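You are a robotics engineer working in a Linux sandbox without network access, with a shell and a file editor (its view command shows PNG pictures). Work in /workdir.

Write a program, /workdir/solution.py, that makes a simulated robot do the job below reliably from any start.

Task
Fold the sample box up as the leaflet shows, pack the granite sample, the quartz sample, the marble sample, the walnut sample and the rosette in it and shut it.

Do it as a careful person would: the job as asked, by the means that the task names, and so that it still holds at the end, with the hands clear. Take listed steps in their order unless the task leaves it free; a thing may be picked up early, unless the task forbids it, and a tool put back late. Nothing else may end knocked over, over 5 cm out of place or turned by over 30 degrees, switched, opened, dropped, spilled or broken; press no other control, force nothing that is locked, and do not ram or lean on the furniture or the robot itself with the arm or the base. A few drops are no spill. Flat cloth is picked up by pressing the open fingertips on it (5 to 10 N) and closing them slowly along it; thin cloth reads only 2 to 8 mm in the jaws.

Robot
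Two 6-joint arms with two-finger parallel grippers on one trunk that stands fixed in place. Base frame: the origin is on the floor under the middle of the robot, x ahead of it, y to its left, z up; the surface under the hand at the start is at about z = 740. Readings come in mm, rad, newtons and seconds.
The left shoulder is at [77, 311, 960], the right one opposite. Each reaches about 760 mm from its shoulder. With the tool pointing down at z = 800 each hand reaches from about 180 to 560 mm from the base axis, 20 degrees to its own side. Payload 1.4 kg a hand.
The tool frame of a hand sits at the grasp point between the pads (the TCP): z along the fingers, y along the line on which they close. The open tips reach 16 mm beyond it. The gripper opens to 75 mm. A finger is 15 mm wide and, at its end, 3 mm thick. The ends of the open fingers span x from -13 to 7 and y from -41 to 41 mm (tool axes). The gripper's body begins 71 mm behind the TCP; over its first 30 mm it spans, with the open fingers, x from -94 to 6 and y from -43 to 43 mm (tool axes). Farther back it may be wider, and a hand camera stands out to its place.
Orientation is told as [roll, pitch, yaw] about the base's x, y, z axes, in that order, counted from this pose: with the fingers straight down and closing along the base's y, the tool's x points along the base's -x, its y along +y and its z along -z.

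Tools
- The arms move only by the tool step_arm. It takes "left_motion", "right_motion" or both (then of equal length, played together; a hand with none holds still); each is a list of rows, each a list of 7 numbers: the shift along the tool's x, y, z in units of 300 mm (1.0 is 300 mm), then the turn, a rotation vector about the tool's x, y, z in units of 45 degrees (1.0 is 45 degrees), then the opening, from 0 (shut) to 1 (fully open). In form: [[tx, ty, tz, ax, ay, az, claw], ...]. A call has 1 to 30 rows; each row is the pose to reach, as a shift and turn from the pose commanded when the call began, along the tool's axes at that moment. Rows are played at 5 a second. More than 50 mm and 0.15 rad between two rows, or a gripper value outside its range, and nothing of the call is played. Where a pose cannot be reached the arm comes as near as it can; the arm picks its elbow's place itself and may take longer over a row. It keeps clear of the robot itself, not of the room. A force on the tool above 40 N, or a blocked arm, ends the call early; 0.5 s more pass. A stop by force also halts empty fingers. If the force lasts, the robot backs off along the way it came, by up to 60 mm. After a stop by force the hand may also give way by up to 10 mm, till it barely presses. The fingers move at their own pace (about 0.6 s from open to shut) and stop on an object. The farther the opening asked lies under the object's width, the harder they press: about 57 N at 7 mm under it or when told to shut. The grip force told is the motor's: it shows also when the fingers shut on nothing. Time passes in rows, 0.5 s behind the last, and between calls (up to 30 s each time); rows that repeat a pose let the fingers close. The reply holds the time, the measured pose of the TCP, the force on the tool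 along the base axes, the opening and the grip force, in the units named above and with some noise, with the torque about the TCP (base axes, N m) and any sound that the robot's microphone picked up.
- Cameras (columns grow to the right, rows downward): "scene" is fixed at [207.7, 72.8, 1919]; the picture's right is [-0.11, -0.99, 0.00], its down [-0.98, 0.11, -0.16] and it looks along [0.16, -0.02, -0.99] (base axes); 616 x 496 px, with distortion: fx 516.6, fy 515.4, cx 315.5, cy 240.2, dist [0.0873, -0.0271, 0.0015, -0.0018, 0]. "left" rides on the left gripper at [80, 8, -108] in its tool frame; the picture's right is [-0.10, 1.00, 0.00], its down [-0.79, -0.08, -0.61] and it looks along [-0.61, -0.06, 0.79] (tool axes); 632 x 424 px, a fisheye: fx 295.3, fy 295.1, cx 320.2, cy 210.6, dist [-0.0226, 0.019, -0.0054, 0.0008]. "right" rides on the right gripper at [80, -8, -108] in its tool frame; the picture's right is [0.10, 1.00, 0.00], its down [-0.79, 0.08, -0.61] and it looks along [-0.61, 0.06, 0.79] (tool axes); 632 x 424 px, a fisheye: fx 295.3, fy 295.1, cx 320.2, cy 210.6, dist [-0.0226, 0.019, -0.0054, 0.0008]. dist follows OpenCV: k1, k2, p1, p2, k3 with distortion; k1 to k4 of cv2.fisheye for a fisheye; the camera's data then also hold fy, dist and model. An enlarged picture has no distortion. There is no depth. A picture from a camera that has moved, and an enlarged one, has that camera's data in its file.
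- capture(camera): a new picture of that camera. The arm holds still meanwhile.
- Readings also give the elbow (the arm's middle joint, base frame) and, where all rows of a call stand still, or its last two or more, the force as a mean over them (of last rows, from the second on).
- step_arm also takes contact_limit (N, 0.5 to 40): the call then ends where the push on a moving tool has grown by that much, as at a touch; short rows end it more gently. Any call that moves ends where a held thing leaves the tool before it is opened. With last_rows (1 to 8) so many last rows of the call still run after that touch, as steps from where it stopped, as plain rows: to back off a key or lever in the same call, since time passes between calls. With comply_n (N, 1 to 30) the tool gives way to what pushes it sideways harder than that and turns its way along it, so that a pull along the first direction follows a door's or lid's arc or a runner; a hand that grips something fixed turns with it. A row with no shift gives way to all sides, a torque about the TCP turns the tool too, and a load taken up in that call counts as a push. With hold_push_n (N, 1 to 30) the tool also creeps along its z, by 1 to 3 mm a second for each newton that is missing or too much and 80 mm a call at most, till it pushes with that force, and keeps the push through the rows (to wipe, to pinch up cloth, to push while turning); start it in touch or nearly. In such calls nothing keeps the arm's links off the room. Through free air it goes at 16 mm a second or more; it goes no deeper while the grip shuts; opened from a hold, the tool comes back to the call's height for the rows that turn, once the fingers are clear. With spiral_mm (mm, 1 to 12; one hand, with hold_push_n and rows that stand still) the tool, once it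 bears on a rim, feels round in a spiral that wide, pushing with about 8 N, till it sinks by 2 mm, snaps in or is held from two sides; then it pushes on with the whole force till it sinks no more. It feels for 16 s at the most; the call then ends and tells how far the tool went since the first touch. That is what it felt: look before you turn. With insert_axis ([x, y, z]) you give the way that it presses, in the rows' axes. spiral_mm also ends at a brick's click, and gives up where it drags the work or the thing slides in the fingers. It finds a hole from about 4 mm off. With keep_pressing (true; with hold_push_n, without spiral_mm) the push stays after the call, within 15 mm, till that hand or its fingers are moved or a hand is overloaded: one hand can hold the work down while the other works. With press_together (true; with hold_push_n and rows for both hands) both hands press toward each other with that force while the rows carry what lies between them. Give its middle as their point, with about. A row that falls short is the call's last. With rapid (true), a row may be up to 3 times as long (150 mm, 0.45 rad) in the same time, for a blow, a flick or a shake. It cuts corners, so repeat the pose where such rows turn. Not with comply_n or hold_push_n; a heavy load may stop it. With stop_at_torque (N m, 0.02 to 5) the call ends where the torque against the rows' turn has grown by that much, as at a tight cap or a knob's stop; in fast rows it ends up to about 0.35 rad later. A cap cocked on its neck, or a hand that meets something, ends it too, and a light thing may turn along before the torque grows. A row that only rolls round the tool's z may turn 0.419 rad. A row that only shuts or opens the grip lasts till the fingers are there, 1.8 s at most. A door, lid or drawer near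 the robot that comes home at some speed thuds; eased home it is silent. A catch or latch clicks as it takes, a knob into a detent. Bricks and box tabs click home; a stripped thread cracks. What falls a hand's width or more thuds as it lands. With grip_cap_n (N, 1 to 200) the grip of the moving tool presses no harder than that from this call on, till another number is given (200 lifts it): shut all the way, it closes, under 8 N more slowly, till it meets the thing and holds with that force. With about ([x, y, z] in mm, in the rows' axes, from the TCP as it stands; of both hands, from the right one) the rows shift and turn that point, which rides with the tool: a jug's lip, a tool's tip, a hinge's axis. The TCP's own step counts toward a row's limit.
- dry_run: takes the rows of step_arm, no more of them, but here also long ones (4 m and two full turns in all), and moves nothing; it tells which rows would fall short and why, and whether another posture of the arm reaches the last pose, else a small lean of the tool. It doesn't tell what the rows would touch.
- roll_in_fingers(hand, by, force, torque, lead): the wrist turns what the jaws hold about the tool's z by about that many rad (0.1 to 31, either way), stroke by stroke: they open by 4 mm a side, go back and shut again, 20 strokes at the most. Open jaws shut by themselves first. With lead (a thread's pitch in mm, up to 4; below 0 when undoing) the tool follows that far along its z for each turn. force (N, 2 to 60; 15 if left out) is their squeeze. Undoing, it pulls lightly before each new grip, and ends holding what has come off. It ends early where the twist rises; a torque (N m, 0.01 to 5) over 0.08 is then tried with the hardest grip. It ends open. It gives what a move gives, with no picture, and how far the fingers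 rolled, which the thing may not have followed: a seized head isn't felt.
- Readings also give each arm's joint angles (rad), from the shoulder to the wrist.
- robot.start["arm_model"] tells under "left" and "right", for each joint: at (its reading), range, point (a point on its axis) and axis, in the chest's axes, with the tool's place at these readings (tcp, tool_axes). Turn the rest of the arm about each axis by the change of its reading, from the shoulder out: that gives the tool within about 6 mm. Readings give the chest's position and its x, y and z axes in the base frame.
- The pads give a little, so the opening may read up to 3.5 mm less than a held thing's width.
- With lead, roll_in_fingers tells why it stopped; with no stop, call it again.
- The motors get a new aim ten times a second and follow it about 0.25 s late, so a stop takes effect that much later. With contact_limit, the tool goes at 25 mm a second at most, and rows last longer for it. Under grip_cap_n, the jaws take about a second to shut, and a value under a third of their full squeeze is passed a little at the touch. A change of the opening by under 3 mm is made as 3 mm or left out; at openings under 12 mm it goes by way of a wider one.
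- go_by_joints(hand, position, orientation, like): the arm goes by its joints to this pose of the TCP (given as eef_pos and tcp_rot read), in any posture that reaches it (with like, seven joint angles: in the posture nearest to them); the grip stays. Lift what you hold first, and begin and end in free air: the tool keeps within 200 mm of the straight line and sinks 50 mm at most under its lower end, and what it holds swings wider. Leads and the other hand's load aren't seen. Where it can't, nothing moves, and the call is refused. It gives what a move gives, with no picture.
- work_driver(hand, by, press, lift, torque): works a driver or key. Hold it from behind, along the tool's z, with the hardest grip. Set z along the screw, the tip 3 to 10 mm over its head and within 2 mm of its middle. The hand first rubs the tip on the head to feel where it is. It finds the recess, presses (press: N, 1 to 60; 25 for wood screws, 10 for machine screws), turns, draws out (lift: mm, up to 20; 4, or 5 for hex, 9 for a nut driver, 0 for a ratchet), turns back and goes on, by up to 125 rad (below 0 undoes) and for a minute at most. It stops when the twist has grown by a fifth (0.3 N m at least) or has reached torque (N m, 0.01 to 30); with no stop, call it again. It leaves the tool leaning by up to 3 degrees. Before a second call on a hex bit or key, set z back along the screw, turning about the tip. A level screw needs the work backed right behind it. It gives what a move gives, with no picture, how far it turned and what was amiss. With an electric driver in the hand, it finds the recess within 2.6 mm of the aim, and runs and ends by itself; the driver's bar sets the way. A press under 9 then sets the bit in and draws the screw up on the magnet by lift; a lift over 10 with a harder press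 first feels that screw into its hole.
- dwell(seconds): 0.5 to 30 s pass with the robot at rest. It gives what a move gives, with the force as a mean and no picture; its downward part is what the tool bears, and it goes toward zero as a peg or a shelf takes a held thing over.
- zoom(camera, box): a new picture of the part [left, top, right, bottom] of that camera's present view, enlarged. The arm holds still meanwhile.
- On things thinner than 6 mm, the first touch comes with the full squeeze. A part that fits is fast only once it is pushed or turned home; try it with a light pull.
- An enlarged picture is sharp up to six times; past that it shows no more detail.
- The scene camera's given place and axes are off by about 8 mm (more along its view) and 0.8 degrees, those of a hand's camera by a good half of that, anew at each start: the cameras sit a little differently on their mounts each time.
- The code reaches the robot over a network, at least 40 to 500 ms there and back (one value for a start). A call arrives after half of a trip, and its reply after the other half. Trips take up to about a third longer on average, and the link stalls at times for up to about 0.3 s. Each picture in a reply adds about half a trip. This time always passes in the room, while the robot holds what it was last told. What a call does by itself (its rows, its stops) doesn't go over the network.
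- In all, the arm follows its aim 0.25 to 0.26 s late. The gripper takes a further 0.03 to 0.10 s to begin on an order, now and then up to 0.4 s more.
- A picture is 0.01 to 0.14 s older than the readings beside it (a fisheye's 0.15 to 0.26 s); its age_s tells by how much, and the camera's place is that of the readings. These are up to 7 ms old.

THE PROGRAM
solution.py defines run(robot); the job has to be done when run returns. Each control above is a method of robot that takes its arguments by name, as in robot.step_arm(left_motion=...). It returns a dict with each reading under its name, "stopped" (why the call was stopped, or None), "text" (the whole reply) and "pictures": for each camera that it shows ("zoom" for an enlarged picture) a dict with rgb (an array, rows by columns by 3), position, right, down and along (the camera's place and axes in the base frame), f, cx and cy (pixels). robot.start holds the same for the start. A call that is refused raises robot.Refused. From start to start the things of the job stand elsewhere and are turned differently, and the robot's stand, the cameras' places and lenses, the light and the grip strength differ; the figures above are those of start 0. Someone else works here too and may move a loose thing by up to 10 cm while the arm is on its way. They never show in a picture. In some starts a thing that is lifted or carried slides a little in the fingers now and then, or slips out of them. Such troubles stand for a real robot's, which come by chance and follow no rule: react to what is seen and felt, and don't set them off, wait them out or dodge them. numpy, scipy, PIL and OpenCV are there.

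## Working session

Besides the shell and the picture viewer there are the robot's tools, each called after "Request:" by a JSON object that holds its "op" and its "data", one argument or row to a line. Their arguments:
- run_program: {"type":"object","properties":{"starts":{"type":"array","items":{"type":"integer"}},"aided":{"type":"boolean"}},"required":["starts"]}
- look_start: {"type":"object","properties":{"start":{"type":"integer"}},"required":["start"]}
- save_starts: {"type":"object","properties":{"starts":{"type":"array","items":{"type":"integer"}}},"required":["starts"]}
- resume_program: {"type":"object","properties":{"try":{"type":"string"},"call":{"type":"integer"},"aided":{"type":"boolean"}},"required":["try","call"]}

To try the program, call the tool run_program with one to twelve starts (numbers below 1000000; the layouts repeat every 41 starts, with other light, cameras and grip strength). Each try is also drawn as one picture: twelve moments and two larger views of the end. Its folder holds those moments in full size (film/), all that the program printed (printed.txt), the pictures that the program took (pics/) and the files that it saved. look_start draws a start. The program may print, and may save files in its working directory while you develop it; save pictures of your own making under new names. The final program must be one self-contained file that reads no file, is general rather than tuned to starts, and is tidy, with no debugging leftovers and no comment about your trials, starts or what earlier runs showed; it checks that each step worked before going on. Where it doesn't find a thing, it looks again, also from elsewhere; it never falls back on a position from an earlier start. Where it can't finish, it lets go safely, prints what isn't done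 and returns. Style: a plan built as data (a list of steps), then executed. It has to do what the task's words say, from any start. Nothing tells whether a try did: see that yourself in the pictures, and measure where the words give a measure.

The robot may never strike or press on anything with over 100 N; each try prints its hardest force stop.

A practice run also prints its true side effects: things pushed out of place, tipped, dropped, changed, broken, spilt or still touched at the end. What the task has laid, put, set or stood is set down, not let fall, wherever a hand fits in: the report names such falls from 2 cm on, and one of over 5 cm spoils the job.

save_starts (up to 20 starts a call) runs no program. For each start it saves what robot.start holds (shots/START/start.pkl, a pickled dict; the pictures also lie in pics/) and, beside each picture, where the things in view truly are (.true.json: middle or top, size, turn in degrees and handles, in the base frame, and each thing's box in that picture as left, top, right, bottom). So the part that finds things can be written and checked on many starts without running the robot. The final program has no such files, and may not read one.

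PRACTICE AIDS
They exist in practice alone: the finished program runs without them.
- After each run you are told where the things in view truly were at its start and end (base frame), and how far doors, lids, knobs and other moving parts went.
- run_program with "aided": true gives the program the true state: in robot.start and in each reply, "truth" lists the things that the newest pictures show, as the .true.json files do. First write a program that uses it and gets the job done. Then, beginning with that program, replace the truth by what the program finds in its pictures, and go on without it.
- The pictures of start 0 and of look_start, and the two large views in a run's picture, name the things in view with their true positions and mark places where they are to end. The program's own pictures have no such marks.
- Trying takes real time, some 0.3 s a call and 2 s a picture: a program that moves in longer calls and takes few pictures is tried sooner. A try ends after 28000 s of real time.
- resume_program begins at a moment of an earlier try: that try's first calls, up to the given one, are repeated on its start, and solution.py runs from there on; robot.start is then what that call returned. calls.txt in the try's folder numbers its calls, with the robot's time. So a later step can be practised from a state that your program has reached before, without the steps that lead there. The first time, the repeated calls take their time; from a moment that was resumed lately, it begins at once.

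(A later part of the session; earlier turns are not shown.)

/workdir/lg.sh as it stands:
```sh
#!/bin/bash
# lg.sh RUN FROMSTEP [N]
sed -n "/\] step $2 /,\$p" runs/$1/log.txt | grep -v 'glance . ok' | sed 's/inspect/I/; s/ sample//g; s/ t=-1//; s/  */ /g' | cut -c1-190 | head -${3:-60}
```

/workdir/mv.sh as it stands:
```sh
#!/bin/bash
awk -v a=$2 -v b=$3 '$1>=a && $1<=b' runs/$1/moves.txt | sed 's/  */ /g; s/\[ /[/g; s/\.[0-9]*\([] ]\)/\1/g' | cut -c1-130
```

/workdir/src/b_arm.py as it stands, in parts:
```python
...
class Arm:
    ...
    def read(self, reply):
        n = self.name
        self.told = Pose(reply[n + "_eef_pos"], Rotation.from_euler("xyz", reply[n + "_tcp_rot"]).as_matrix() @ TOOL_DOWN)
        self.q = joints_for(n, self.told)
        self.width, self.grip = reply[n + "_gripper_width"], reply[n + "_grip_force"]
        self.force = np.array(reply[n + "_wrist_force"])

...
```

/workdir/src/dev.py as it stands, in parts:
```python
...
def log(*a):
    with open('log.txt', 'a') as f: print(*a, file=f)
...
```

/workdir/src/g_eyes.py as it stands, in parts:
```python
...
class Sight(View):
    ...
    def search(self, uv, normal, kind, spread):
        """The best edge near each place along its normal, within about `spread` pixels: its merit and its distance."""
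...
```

```bash
cd /workdir; ./mv.sh 109_start55 455 500 | cut -c1-150; echo; ./mv.sh 109_start55 515 536 | cut -c1-150;  echo; ./mv.sh 109_start55 540 600 | cut -c1-150; ./lg.sh 109_start67 20 50 | cut -c1-170
```

```text
455 r tip [4 22 -4] goal [-10 17 4] F [1 -0 27 ] w 0.0/0 g 42 
458 l tip [-42 -72 70] goal [-42 -69 73] F [1 -9 2] w 75.1/75 g 1 
459 l tip [-42 -71 69] goal [-42 -69 71] F [-0 -5 0] w 71.0/70 g 1 
460 l tip [-42 -75 56] goal [-42 -78 50] F [-0 -2 1] w 24.6/24 g 0 
461 l tip [-41 -76 52] goal [-42 -78 50] F [-0 -3 1] w 24.6/24 g 1 
462 l tip [-40 -75 50] goal [-42 -78 50] F [-0 -3 4] w 24.8/24 g 2 
463 l tip [-46 -72 58] goal [-46 -72 58] F [-0 0 0] w 24.6/24 g 0 stopped in row 4 (left hand): the arm was blocked (hand on somet
464 l tip [-34 -155 75] goal [-42 -153 84] F [0 -1 -6] w 74.8/75 g 0 
465 r tip [6 22 79] goal [-5 20 90] F [-0 0 -3] w 0.0/0 g 43 

516 l tip [-58 -71 76] goal [-58 -69 73] F [0 -5 -1] w 75.1/75 g 0 
517 l tip [-58 -69 76] goal [-58 -69 71] F [0 -5 1] w 70.5/70 g 1 
518 l tip [-59 -70 70] goal [-58 -78 50] F [-0 -2 3] w 23.8/24 g 0 
519 l tip [-58 -67 69] goal [-58 -78 50] F [-0 -1 -0] w 23.5/24 g 0 
520 l tip [-58 -70 65] goal [-58 -78 50] F [0 -1 7] w 23.2/24 g 0 
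521 l tip [-59 -69 64] goal [-58 -77 50] F [0 -2 7 ] w 23.2/24 g 0 
522 l tip [-60 -77 64] goal [-58 -84 50] F [-0 -0 9] w 23.2/24 g 0 
523 l tip [-58 -150 106] goal [-58 -149 100] F [-1 2 -3 ] w 75.1/75 g 0 
524 r tip [-3 21 91] goal [-5 20 90] F [-0 -0 -1] w 0.0/0 g 42 

540 r tip [-3 19 14] goal [-5 20 13] F [1 -0 0] w 0.0/0 g 42 
541 r tip [-6 20 15] goal [-6 20 13] F [0 0 1 ] w 0.0/0 g 42 
542 r tip [4 21 -0 ] goal [-6 20 4] F [-1 0 25] w 0.0/0 g 42 
545 l tip [-57 -70 77 ] goal [-58 -69 73] F [0 -4 1] w 75.1/75 g 1 
546 l tip [-58 -68 77] goal [-58 -69 71] F [-0 -4 0] w 71.3/70 g 1 
547 l tip [-60 -68 76] goal [-58 -78 50] F [1 -1 3] w 23.5/24 g 0 
548 l tip [-58 -66 75 ] goal [-58 -78 50] F [0 -3 1] w 23.2/24 g 0 
549 l tip [-59 -65 72] goal [-58 -78 50] F [1 -3 7] w 23.0/24 g 0 
550 l tip [-57 -66 69] goal [-58 -77 50] F [1 -2 7] w 23.0/24 g 0 
551 l tip [-59 -76 70] goal [-58 -87 50] F [-0 -0 8] w 23.0/24 g 0 
552 l tip [-59 -151 105] goal [-58 -151 101] F [-1 4 -5] w 75.1/75 g 0 
553 r tip [-7 25 93] goal [-5 20 90] F [0 -0 -3] w 0.0/0 g 42 
573 r tip [-6 15 15] goal [-5 20 13] F [-0 0 0] w 0.0/0 g 42 
574 r tip [-4 19 14] goal [-5 22 13] F [0 -0 0] w 0.0/0 g 42 
575 r tip [7 21 -2 ] goal [-5 22 4] F [-0 -0 26] w 0.0/0 g 42 
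578 l tip [-58 -68 78] goal [-58 -69 73] F [1 -6 2 ] w 74.8/75 g 1 
579 l tip [-58 -67 78] goal [-58 -69 71] F [0 -4 1] w 71.0/70 g 0 
580 l tip [-60 -69 75] goal [-58 -78 50] F [0 -0 2] w 23.8/24 g 0 
581 l tip [-59 -67 74 ] goal [-58 -78 50] F [1 -2 2] w 23.5/24 g 0 
582 l tip [-58 -65 72] goal [-58 -78 50] F [0 -1 6] w 23.2/24 g 0 
583 l tip [-59 -67 70] goal [-58 -77 50] F [0 -2 8] w 23.2/24 g 0 
584 l tip [-61 -70 82] goal [-61 -70 82] F [0 -0 -0] w 23.5/24 g 0 stopped in row 4 (left hand): the arm was blocked (hand on some
585 l tip [-55 -164 84] goal [-58 -157 92] F [-0 1 -2] w 75.1/75 g 0 
586 r tip [3 17 80] goal [-5 20 90] F [-0 0 -2] w 0.0/0 g 43 
[423 cpu=238] step 20 lift the back wall
 begin r Heave(sign=-1,came=-1,tilt=20,slan=98,rest=93,back=0,lid=-1) Hold(pres=18)
 #441 I x1 box [ 395. -218. -176.] err 0,4/0.5 BW=29(31)
[441 cpu=241] step 21 fold the back wall up
 carry r Pinch 66 [ 395. -218. -176.] -> [ 395. -323. -161.]
 #448 I x1 box [ 394. -325. -161.] err 0,5/0.3
 begin r Shove(end=1,rest=29,behi=15,lean=50,came=-90) Hold(pres=28)
 #465 I x1 box [ 395. -324. -162.] err -1,4/0.1 BW=35(35)
[465 cpu=251] step 21 fold the back wall up (try 2)
 #476 glance r FAILED moved 0,0/0.0 err -0,-2/0.4
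 #479 I x1 box [ 394. -326. -162.] err -0,6/0.1
 begin r Shove(end=1,rest=35,behi=15,lean=50,came=-90) Hold(pres=28)
 #488 I x1 box [ 395. -328. -162.] err 3,5/-0.0 BW=41
[488 cpu=257] step 22 fold the front wall up
 carry r Pinch 65 [ 395. -328. -162.] -> [ 395. -13. -162.]
 #496 I x1 box [ 396. -12. -162.] err -1,-2/0.6 RS=59(66!)
 begin l Raise(side=1,tilt=0,star=2,rest=64) Hold(pres=18)
 #511 I x1 box [ 397. -11. -162.] err -2,-1/0.8 FW=31(32) IW=57(54)
[511 cpu=284] step 23 roll the inner wall in
 carry r Pinch 62 [ 397. -11. -162.] -> [ 337. -11. -117.]
 #519 I x1 box [ 339. -10. -116.] err -1,-1/-0.1
 carry l Pinch 64 [ 337. -11. -117.] -> [397. 59. -12.]
 #528 I x1 box [418. 57. -12.] err -2,-0/-0.4
 begin r Roll(side=-1,alon=-58,tilt=0,rest=30) Hold(pres=27)
 <560 step_arm ['r'] 6 rows: stopped in row 6 (right hand): the held thing left the tool; | >
 <576 dwell [] 0 rows: None | heard: click, click>
 #589 I x2 box [436. 71. -10.] err 2,2/-0.5 FW=90(90) WT=79(77) IW=100(102) RS=89 RFE=90(90) LS=89(89) LFE=90(90)
[589 cpu=328] step 24 pack the granite
 #592 spot gra [-4.7 1.1] err [-3.2 2.5] [268.0, 344.0, 750.0]
 held gra w 49.8 [-3.6 0.3 0.4] [-0.1 -1.2 -0.1]
 #604 spot gra [-3. 1.4] err [-2.4 0.7] [388.0, 119.0, 754.0]
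[604 cpu=329] step 25 pack the quartz
 slide quartz () False
 carry l Pinch 89 [434. 71. -10.] -> [ 404. 106. -175.]
 #612 I x1 box [ 400. 109. -174.] err 1,2/0.0
 #614 spot qua [-2.6 0.6] err [-2.9 4.5] [435.0, 282.0, 750.0]
 held qua w 49.5 [ 4.2 -0.1 0.8] [ 0.1 2. -0. ]
 #626 spot qua [-1.6 1.7] err [-1.9 0.4] [354.0, 74.0, 753.0]
[626 cpu=335] step 26 pack the marble
 #628 spot mar [ 7.5 11.4] err [-1.2 0.9] [295.0, 271.0, 750.0]
 held mar w 49.5 [ 1.3 -0.3 0.4] [ 0. 0.3 -0.1]
 #641 spot mar [-1. 0.3] err [-2.3 0.9] [411.0, 81.0, 753.0]
[641 cpu=336] step 27 pack the walnut
 #643 spot wal [-4.8 0. ] err [-3.5 4.8] [375.0, 373.0, 749.0]
 held wal w 44.2 [ 3.3 -0.3 0.3] [ 0. 1.6 -0.1]
 #655 spot wal [-4.5 2.1] err [-2.3 3. ] [439.0, 150.0, 752.0]
[655 cpu=337] step 28 pack the rosette
 #669 hunt ros [636. 100. -41.]
[669 cpu=339] step 28 pack the rosette (try 2)
 #671 spot ros [-15.8 3.4] err [-14.9 3.6] [641.0, 106.0, 750.0]
```

```bash
cd /workdir; sed -n '/step 28 pack the rosette (try 2)/,$p' runs/109_start67/log.txt | cut -c1-170 | head -70; ./mv.sh 109_start67 540 590 | cut -c1-130; echo; ./mv.sh 109_start57 470 520 | cut -c1-100 | head -24
```

```text
[669 t=-1 cpu=339] step 28 pack the rosette (try 2)
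  #671 spot ros [-15.8   3.4] err [-14.9   3.6] [641.0, 106.0, 750.0]
  #674 spot ros [ 5.  -0.7] err [-14.5   4.2] [552.0, 222.0, 750.0]
  slide rosette () True
[674 t=-1 cpu=340] step 28 pack the rosette (try 3)
  #676 spot ros [ 7.5 -4.5] err [-7.  -0.3] [552.0, 222.0, 750.0]
  #684 glance l ok moved 1,4/-0.1 err 2,2/0.2
  held ros w 55.1 [0. 0. 2.] [ 2.   0.1 -0.1]
  #689 spot ros [  0.4 -13.3] err [-0.8 -8.2] [361.0, 132.0, 753.0]
[689 t=-1 cpu=341] step 29 shut the lid
  carry l Pinch 89 [ 399.  108. -173.] -> [339.  73. -53.]
  #691 glance l ok moved -1,-5/-0.0 err 1,-2/0.2
  #697 inspect x1 box [336.  84. -54.] err -1,-0/-0.6
  #700 glance r ok moved -1,2/0.2 err -2,2/-0.4
  #704 glance l ok moved -9,-6/-1.3 err -11,-4/-1.6
  begin l Swing(end=-1,lean=45,turn=0,came=-135,leve=92,star=176) Guide(alon=30)
    <705 step_arm ['l'] 22 rows: stopped in row 2 (left hand): the force on the tool passed i | >
    #706 l : WT=77 LW=93 IW=102 FW=90 RFE=90 RS=89 LFE=90 LBE=65
    #708 r : LW=93 WT=77 FW=90 IW=102 RFE=90 LFE=90 LBE=65 FLAP=70
    #710 l : WT=77 FW=90 IW=102 RFE=90 LFE=90 RS=89 LBE=65 LS=89 LW=93
  #722 inspect x2 box [332.  82. -55.] err -2,-1/-0.2 BW=5(4) LID=0 FLAP=71
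[722 t=-1 cpu=368] step 29 shut the lid (try 2)
  #724 glance r ok moved -0,2/0.2 err -3,1/0.0
  #730 glance l ok moved -9,-6/-1.5 err -12,-5/-1.4
  begin l Swing(end=-1,lean=45,turn=0,came=-135,leve=92,star=175) Guide(alon=30)
    <731 step_arm ['l'] 21 rows: stopped in row 4 (left hand): the force on the tool passed i | >
    #732 l : WT=77 LW=93 IW=102 FW=90 RFE=90 LFE=90 RS=89 FLAP=70
    #734 r : LW=93 WT=77 FW=90 IW=102 RFE=90 FLAP=70 LFE=90 LBE=65
    #736 l : WT=77 FW=90 IW=102 RFE=90 LFE=90 RS=89 LBE=65 LS=89 LW=93
  #748 inspect x2 box [332.  85. -55.] err -4,1/-0.0 BW=4(4) LID=2 FLAP=68
[748 t=-1 cpu=379] step 29 shut the lid (try 3)
  #750 glance r ok moved 2,-0/-0.1 err -2,1/-0.2
  #755 glance l ok moved -8,-9/-0.4 err -11,-8/-0.6
  begin l Swing(end=-1,lean=45,turn=0,came=-135,leve=92,star=174) Guide(alon=30)
    <756 step_arm ['l'] 21 rows: stopped in row 2 (left hand): the force on the tool passed i | >
    #757 l : WT=77 LW=93 IW=102 FW=90 RFE=90 RS=89 LFE=90 LBE=65
    #759 r : LW=93 WT=77 FW=90 IW=102 RFE=90 LFE=90 LBE=65 FLAP=70
    #761 l : WT=77 FW=90 IW=102 RFE=90 LFE=90 RS=89 LBE=65 LS=89 LW=93
  #773 inspect x2 box [322.  76. -57.] err -3,-2/-0.7 BW=5(5) LID=1 FLAP=70
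[773 t=-1 cpu=390] step 29 shut the lid (try 4)
  carry l Pinch 89 [322.  76. -57.] -> [382. 111. -42.]
  #776 glance l ok moved 1,3/0.1 err -1,1/-0.6
  #781 inspect x1 box [379. 107. -42.] err -2,1/-0.2
  #784 glance r ok moved 1,2/0.2 err -0,2/0.0
  #789 glance l FAILED moved 0,0/-0.0 err -0,2/0.0
  #792 inspect x1 box [379. 109. -42.] err -4,2/-0.1
  begin l Swing(end=-1,lean=45,turn=0,came=-90,leve=92,star=174) Guide(alon=30)
    <794 step_arm ['l'] 22 rows: stopped in row 3 (left hand): the force on the tool passed i | >
    #795 l : WT=77 LW=93 IW=102 FW=90 RFE=90 LFE=90 RS=89 LBE=65
    #797 r : LW=93 WT=77 FW=90 IW=102 RFE=90 LFE=90 LBE=65 FLAP=70
    #799 l : WT=77 FW=90 IW=102 RFE=90 LFE=90 RS=89 LBE=65 LS=89 LW=93
  #810 inspect x2 box [376. 103. -42.] err -2,-0/-0.2 BW=2(5) LID=7 FLAP=63
[810 t=-1 cpu=416] step 29 shut the lid (try 5)
  #813 glance r ok moved 1,2/-0.2 err -1,2/-0.4
  #818 glance l FAILED moved 0,0/-0.0 err -1,2/-0.4
  #821 inspect x1 box [376. 104. -42.] err -3,0/-0.6
  begin l Swing(end=-1,lean=45,turn=0,came=-90,leve=92,star=171) Guide(alon=30)
    <823 step_arm ['l'] 22 rows: stopped in row 3 (left hand): the force on the tool passed i | >
    #824 l : WT=77 LW=93 IW=102 FW=90 RFE=90 LFE=90 RS=89 FLAP=70
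    #826 r : LW=93 WT=77 FW=90 IW=102 RFE=90 FLAP=70 LFE=90 LBE=65
    #828 l : WT=77 FW=90 IW=102 RFE=90 LFE=90 RS=89 LBE=65 LS=89 LW=93
    <838 step_arm ['r'] 13 rows: stopped in row 9 (right hand): the force on the tool passed  | >
  #840 inspect x2 box [374. 103. -43.] err -4,2/-0.1 BW=4 LID=2 FLAP=68
  let go
[844 t=1897 cpu=427] END
540 r tip [-55 -75 57] goal [-58 -75 50] F [-0 -4 2] w 23.8/24 g 1 
541 r tip [-55 -73 55] goal [-58 -75 50] F [-1 -5 6] w 23.8/24 g 1 
542 r tip [-55 -73 54] goal [-58 -74 50] F [-2 -5 8] w 24.1/24 g 2 
543 r tip [-55 -72 52] goal [-58 -74 50] F [-2 -4 9] w 24.1/24 g 3 
544 r tip [-54 -74 53 ] goal [-58 -78 50] F [1 1 6] w 24.1/24 g 3 
545 r tip [-53 -76 53] goal [-58 -81 50] F [-0 0 7] w 24.1/24 g 3 
546 l tip [6 21 87 ] goal [2 14 90] F [-0 -0 -3 ] w 0.0/0 g 42 
548 l tip [116 -24 40] goal [93 -29 32] F [4 0 0 ] w 0.0/0 g 43 
549 l tip [114 -17 88] goal [107 -29 92] F [10 -1 -0] w 44.2/44 g 0 
551 l tip [-96 61 26] goal [-93 50 32] F [-2 1 10] w 3.3/0 g 54 
552 r tip [-56 -63 53] goal [-58 -65 47] F [-1 -3 10] w 49.5/48 g 2 
553 l tip [-103 56 87] goal [-107 50 91] F [1 0 -2] w 43.6/44 g 0 
555 l tip [-63 111 98] goal [-68 110 99] F [1 1 -4] w 0.0/0 g 41 
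556 r tip [-52 -65 49] goal [-58 -66 50] F [-0 -1 15] w 38.6/38 g 2 
558 r tip [-51 -66 41] goal [-58 -67 44] F [0 0 22] w 36.0/35 g 3 
560 r tip [-57 -65 45] goal [-57 -65 45] F [5 3 0] w 29.7/29 g 4 stopped in row 6 (right hand): the held thing left the tool; the 
562 r tip [-43 -69 15] goal [-58 -68 39] F [-4 3 25 ] w 31.0/32 g 6 
564 r tip [-27 -83 3] goal [-58 -77 16] F [-4 -2 23] w 9.2/0 g 57 
565 r tip [-27 -83 3] goal [-58 -77 16] F [-3 -0 24] w 9.2/0 g 57 
566 r tip [-27 -83 2] goal [-58 -77 16] F [-2 1 26] w 9.9/0 g 10 
568 r tip [-27 -82 2] goal [-58 -77 16] F [-1 1 26] w 9.2/0 g 56 
569 r tip [-27 -82 2] goal [-58 -77 16] F [-4 -1 26] w 9.9/0 g 9 
571 r tip [-27 -82 1] goal [-58 -77 16] F [-1 0 25] w 9.2/0 g 57 
572 r tip [-27 -82 1] goal [-58 -77 16] F [-1 1 25] w 9.9/0 g 9 
574 r tip [-27 -81 1] goal [-58 -77 16] F [-4 -2 25] w 9.2/0 g 57 
575 r tip [-27 -81 1] goal [-58 -77 16] F [-4 -1 26] w 9.9/0 g 9 
577 l tip [-123 153 108] goal [-123 152 109] F [4 0 -0] w 0.0/0 g 42 
578 r tip [-54 -84 85] goal [-58 -81 96] F [2 2 0] w 69.6/70 g 0 

470 r tip [-94 -1 34] goal [-93 -4 33 ] F [-4 1 0] w 2.4/0 g 60 
471 r tip [-108 -3 93] goal [-107 -4 92] F [3 0 -1] w 44.4/44 g 0 
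473 r tip [91 1 32] goal [93 -0 32] F [8 3 11] w 2.4/0 g 60 
474 l tip [40 -60 50] goal [42 -65 47] F [1 -2 6] w 49.8/48 g 2 
475 r tip [106 -1 90] goal [108 -0 91] F [-0 0 -1] w 44.4/44 g 0 
477 r tip [73 106 94] goal [68 109 99] F [-0 3 -5] w 0.0/0 g 46 
478 l tip [38 -62 44] goal [42 -66 50] F [1 -0 15] w 39.9/38 g 8 
480 l tip [37 -67 29] goal [42 -68 40] F [-2 0 20] w 33.6/33 g 6 
482 l tip [37 -73 19 ] goal [42 -77 16] F [3 -2 24] w 19.8/0 g 52 
483 l tip [37 -76 18] goal [41 -77 16] F [2 -1 24] w 8.7/0 g 60 
484 l tip [38 -78 16] goal [42 -77 16] F [-1 1 28] w 9.3/0 g 11 
486 l tip [38 -79 15 ] goal [41 -77 16] F [1 -1 26] w 8.7/0 g 59 
487 l tip [38 -78 16] goal [42 -77 16] F [1 -1 28] w 9.3/0 g 10 
489 l tip [38 -78 15] goal [41 -77 16] F [0 -0 28] w 9.0/0 g 59 
490 l tip [38 -78 15] goal [42 -77 16] F [-1 2 27] w 9.6/0 g 10 
492 r tip [121 151 109] goal [123 152 109] F [-4 0 0] w 0.0/0 g 46 
493 l tip [41 -80 96] goal [42 -81 96] F [-3 3 0 ] w 69.9/70 g 0 
504 r tip [109 -17 33] goal [109 -15 32] F [0 0 0] w 2.1/0 g 60 
505 r tip [98 -1 92] goal [96 -0 92] F [-0 0 -0] w 44.1/44 g 0 
512 l tip [-144 -198 32] goal [-146 -199 31] F [-0 0 0] w 74.7/75 g 0 
513 l tip [-146 -200 31] goal [-147 -200 31] F [1 -0 0] w 74.7/75 g 0 
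514 l tip [-146 -199 4] goal [-147 -200 5] F [1 -0 0 ] w 55.8/56 g 0 
515 l tip [-146 -200 4] goal [-147 -200 5] F [-0 0 0] w 49.5/0 g 34 
516 l tip [-146 -201 72 ] goal [-147 -200 73] F [1 0 -5] w 49.5/0 g 33 
```

```bash
cd /workdir; for d in runs/109_start* runs/102_start*; do echo "$d $(grep -A12 'step 23' $d/log.txt | grep -m1 'begin . Roll' | sed 's/Hold.*//') $(sed -n '/step 22/,/step 23/p' $d/log.txt | grep inspect | tail -1 | grep -o 'FW.*') | $(sed -n '/step 21/,/step 22/p' $d/log.txt | grep inspect | tail -1 | grep -o 'BW=[^ ]*') | $(sed -n '/step 23/,/step 24/p' $d/log.txt | grep inspect | tail -1 | sed 's/.*box//; s/err [^ ]*//; s/RS=.*LFE=[^ ]*//')"; done | cut -c6-200
```

```text
109_start46   begin l Roll(side=1,alon=58,tilt=0,rest=36)  FW=36(38) IW=53(52) | BW=42(42) |  [ 411.  -67. -166.]  FW=90(90) WT=79(79) IW=100(100) FLAP=87(70!) 
109_start51   begin l Roll(side=-1,alon=-58,tilt=12,rest=36)  FW=38(37) IW=51(53) | BW=41 |  [ 397. -168. -153.]  FW=90(90) WT=79(79) IW=100(100) FLAP=75(69!) 
109_start53   begin l Roll(side=-1,alon=-58,tilt=12,rest=38)  FW=39(39) IW=49(52) | BW=40(40) |  [ 414. -169. -150.]  FW=90(90) WT=79(78) IW=100(101) 
109_start54   begin l Roll(side=-1,alon=-42,tilt=0,rest=37)  FW=38(38) IW=51(52) | BW=42(42) |  [ 425. -165. -159.]  FW=90(90) WT=79(76) IW=100(103) 
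109_start55   begin l Roll(side=-1,alon=-42,tilt=-12,rest=35)  FW=37(36) IW=50(52) | BW=41(41) |  [ 427. -179. -154.]  FW=37(42!) WT=32(2!) IW=41(65!)
109_start56   begin l Roll(side=-1,alon=-58,tilt=0,rest=36)  FW=38(36) IW=50(53) | BW=42(43) |  [ 428. -179. -157.]  FW=90(90) WT=79(80) IW=100(99) 
109_start57   begin l Roll(side=1,alon=42,tilt=-12,rest=37)  FW=38(37) IW=51(52) | BW=41(41) |  [ 419.  -46. -160.]  FW=90(90) WT=79(79) IW=100(100) 
109_start58   begin l Roll(side=-1,alon=-58,tilt=12,rest=35)  FW=37(37) IW=53(54) | BW=41(41) |  [ 432. -145. -150.]  FW=90(90) WT=79(79) IW=100(100) 
109_start62   begin l Roll(side=1,alon=42,tilt=-12,rest=40)  FW=41(40) IW=50(52) | BW=41(41) |  [ 401.  -60. -163.]  FW=90(90) WT=79(79) IW=100(100) 
109_start63   begin l Roll(side=-1,alon=-42,tilt=-12,rest=39)  FW=40(39) IW=50(53) | BW=42(42) |  [ 422. -189. -160.]  FW=90(90) WT=79(80) IW=100(99) 
109_start67   begin r Roll(side=-1,alon=-58,tilt=0,rest=30)  FW=31(32) IW=57(54) | BW=41 |  [436.  71. -10.]  FW=90(90) WT=79(77) IW=100(102) 
109_start74   begin r Roll(side=-1,alon=-42,tilt=-12,rest=36)  FW=39(37) IW=50(53) | BW=42(43) |  [413.  67. -18.]  FW=90(90) WT=79(78) IW=100(101) 
102_start45   begin l Roll(side=-1,alon=-58,tilt=12,rest=36)  FW=37(36) IW=51(53) | BW=43(44) |  [ 422. -135. -144.]  FW=90(90) WT=79(79) IW=100(100) 
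102_start46   |  | 
102_start47   begin l Roll(side=-1,alon=-58,tilt=12,rest=33)  FW=35(34) IW=53(53) | BW=40(42) |  [ 409. -160. -153.]  FW=90(90) WT=79(81) IW=100(98) FLAP=120(70!) 
102_start48   begin r Roll(side=-1,alon=-58,tilt=12,rest=37)  FW=40(37) IW=47(53!) | BW=42(42) |  [371. -21.  22.]  FW=90(90) WT=79(80) IW=100(99) 
102_start50   begin r Roll(side=-1,alon=-42,tilt=0,rest=38)  FW=38(38) IW=48(50) | BW=41(41) |  [418.  57. -12.]  FW=90(90) WT=79(78) IW=100(101) 
102_start51   |  | 
102_start52   begin r Roll(side=-1,alon=-42,tilt=0,rest=28)  FW=35(35) IW=56(54) | BW=41(42) |  [427.  15. -10.]  FW=90(90) WT=79(79) IW=100(100) 
102_start64   begin l Roll(side=-1,alon=-42,tilt=12,rest=37)  FW=39(38) IW=50(52) | BW=42(42) |  [ 379. -169. -157.]  FW=90(90) WT=79(80) IW=100(99) 
102_start74   |  | 
102_start84   begin l Roll(side=-1,alon=-58,tilt=12,rest=39)  FW=40(40) IW=50(52) | BW=40(40) |  [ 414. -179. -153.]  FW=90(90) WT=79(81) IW=100(98) 
```

```bash
cd /workdir; cat > tmp/roll.py <<'E'
import re, glob, sys
for d in sorted(sum((glob.glob('/workdir/runs/%s_start*' % r) for r in sys.argv[1:]), [])):
    L = open(d + '/log.txt').read().split('\n'); M = [l for l in open(d + '/moves.txt')]
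    for i, l in enumerate(L):
        m = re.match(r'  begin (.) Roll\((.*?)\)', l)
        if not m: continue
        a = int([x for x in (re.match(r'  #(\d+)', k) for k in L[:i]) if x][-1][1]); e = next(k for k in L[i:] if ' inspect ' in k or 'LOST' in k); b = int(re.match(r'  #(\d+)', e)[1])
        out = []
        for k in M:
            n, h = k.split()[:2]
            if a < int(n) < b and h == m[1]:
                v = [float(x) for x in re.findall(r'-?\d+\.?\d*', k.split(' w ')[0])[1:]]; w = float(re.search(r' w (\S+)/', k)[1])
                out.append('%s%.0f,%.0f%s' % ('' if abs(v[0] - v[3]) < 9 else 'x%+.0f:' % (v[0] - v[3]), v[1], v[2], 'STOP' * ('stopped' in k)) + ('|' if w < 12 else ''))
        s = ' '.join(out); s = s.split('|')[0] + ' +%d' % s.count('|')
        print(d[14:].replace('start', ''), m[1], re.sub('[a-z=]', '', m[2]), s, 'OK' if 'FW=90' in e else 'FAIL')
E
python3 tmp/roll.py 109 102
```

```text
102_45 l -1,-58,12,36 -72,72 -71,69 -71,66 -75,56 -75,54 -73,52 -74,51 -76,51 -64,51 -66,46 -73,30 -83,19 +5 OK
102_47 l -1,-58,12,33 -70,73 -70,69 -76,58 -75,54 -74,52 -74,51 -77,51 -59,53 -58,50 -59,48 -60,45 -64,33 -66,25 -71,24 -73,22 -73,22 +4 OK
102_48 r -1,-58,12,37 -71,73 -71,72 -78,57 -76,56 -75,54 -74,52 -75,52 -76,52 -61,52 -63,46 -69,31 -72,25 -74,23 +6 OK
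102_50 r -1,-42,0,38 -73,71 -71,69 -78,56 -76,55 -76,53 -75,52 -76,52 -65,50 -68,46 -72,34 -80,23 -82,22 +8 OK
102_52 r -1,-42,0,28 -73,77 -73,74 -72,74 -71,74 -76,59 -76,55 -76,54 -75,53 -76,53 -64,54 -64,50 -66,45 x+10:-72,28 x+11:-81,20 +7 OK
102_64 l -1,-42,12,37 -70,74 -69,71 -76,57 -75,55 -74,53 -74,51 -77,51 -58,52 -56,48 -57,46 -59,44 -68,29 -74,21 -78,21 -80,20 +31 FAIL
102_64 l -1,-58,0,54 -73,70 -71,67 -76,52 -77,50 -77,49 -76,47 -65,44 -59,45 -60,43 -62,42 -60,47STOP x+15:-72,17 x+20:-90,7 +3 OK
102_84 l -1,-58,12,39 -75,67 -75,65 -74,65 -73,57STOP -138,95 +0 FAIL
102_84 l -1,-58,12,39 -72,69 -72,66 -72,62 -70,59 -73,56 -72,54 -71,52 -71,51 -72,51 -75,52 -78,52 -60,54 -63,50 -64,43 -66,35 -69,31 -76,23 +5 OK
109_46 l 1,58,0,36 -71,71 -70,69 -77,55 -75,53 -75,52 -74,51 -76,51 -63,50 -65,46 -69,34 -72,26 -74,26 -76,24 -80,22 +4 OK
109_51 l -1,-58,12,36 -70,74 -69,71 -75,56 -75,56 -74,54 -73,52 -77,52 -61,52 -61,49 -61,46 -64,38 -68,31 -79,23 +7 OK
109_53 l -1,-58,12,38 -72,74 -72,72 -71,70 -76,55 -77,53 -76,51 -76,49 -62,50 -61,46 -64,44 -68,34STOP -77,23 -84,15 +5 OK
109_54 l -1,-42,0,37 -71,74 -71,71 -78,58 -76,56 -76,54 -77,52 -63,49 -63,51 -64,50 -65,49 -65,47 -66,46 -68,38 -70,33 -77,26 -80,26 +32 OK
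109_55 l -1,-42,-12,35 -73,71 -71,69 -76,56 -76,52 -75,51 -72,59STOP -155,76 +0 FAIL
109_55 l -1,-58,12,47 -71,77 -69,77 -71,70 -68,69 -70,66 -70,64 -77,65 -150,107 +0 FAIL
109_55 l -1,-58,12,47 -70,77 -69,77 -69,76 -67,75 -65,72 -66,70 -76,70 -152,105 +0 FAIL
109_55 l -1,-58,12,41 -69,78 -68,78 -69,76 -67,74 -66,72 -67,70 -70,82STOP -164,85 +0 FAIL
109_56 l -1,-58,0,36 x-9:-72,73 -71,70 -71,68 x-10:-76,56 -75,54 -75,52 -74,50 -76,50 -62,53 -63,52 -64,50 -64,49 -64,46 -67,40 -68,33 -74,27 -77,27 +22 OK
109_57 l 1,42,-12,37 -71,72 -69,72 -74,56 -75,52 -75,51 -72,49 -75,49 -60,51 -62,45 -67,30 -74,19 -76,18 +6 OK
109_58 l -1,-58,12,35 -71,70 -71,66 -71,66 -76,55 -74,54 -74,53 -73,50 -76,50 -60,51 -61,48 -62,45 -67,34 -77,25 -80,24 +16 OK
109_62 l 1,42,-12,40 -71,72 -70,69 -77,56 -75,54 -75,53 -73,52 -76,51 -63,53 -63,50 -64,46 -66,37 -71,30 -73,30 -74,27 -77,24 +6 OK
109_63 l -1,-42,-12,39 -74,71 -73,69 -70,66 -76,56 -76,55 -75,52 -74,50 -78,50 -63,50 -64,51 -65,49 -65,48 -66,45 -68,38 -66,47STOP -64,39STOP -63,35STOP -78,20 +33 FAIL
109_63 l -1,-42,-12,53 -73,70 -72,68 -70,68 -76,54 -75,50 -75,48 -74,47 -77,47 x+11:-65,42 x+11:-62,44 x+11:-67,36 -68,32STOP x+9:-77,20 +7 OK
109_67 r -1,-58,0,30 -73,72 -73,68 -70,66 -75,57 -74,55 -73,54 -73,53 -75,53 -77,53 -64,53 -66,50 -67,41 -65,46STOP x+14:-70,16 x+30:-83,4 +9 OK
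109_74 r -1,-42,-12,36 -72,71 -71,69 -77,56 -75,55 -74,53 -73,52 -76,52 -64,52 -64,47 -66,37 -69,29 -77,21 +7 OK
```

```bash
cd /workdir && mkdir -p old/src_109 && cp src/*.py old/src_109/ && wc -l src/*.py && cat mk.sh && ls exp | tail -5 && ls runs | tail -30
```

```text
   198 src/a_base.py
   168 src/b_arm.py
   111 src/c_box.py
   119 src/d_view.py
   116 src/dev.py
   653 src/e_strokes.py
   296 src/f_room.py
   468 src/g_eyes.py
   247 src/h_watch.py
   429 src/i_job.py
   130 src/j_plan.py
  2935 total
#!/bin/bash
cd /workdir; cat src/[a-z]_*.py src/dev.py "$1" > solution.py; python3 -c "import solution"
e59.py
e6.py
e7.py
e8.py
e9.py
101_start61
101_start79
102_start45
102_start46
102_start47
102_start48
102_start50
102_start51
102_start52
102_start64
102_start74
102_start84
103_start46
104_start46
105_start46
106_start46
107_start46
108_start46
109_start46
109_start51
109_start53
109_start54
109_start55
109_start56
109_start57
109_start58
109_start62
109_start63
109_start67
109_start74
```

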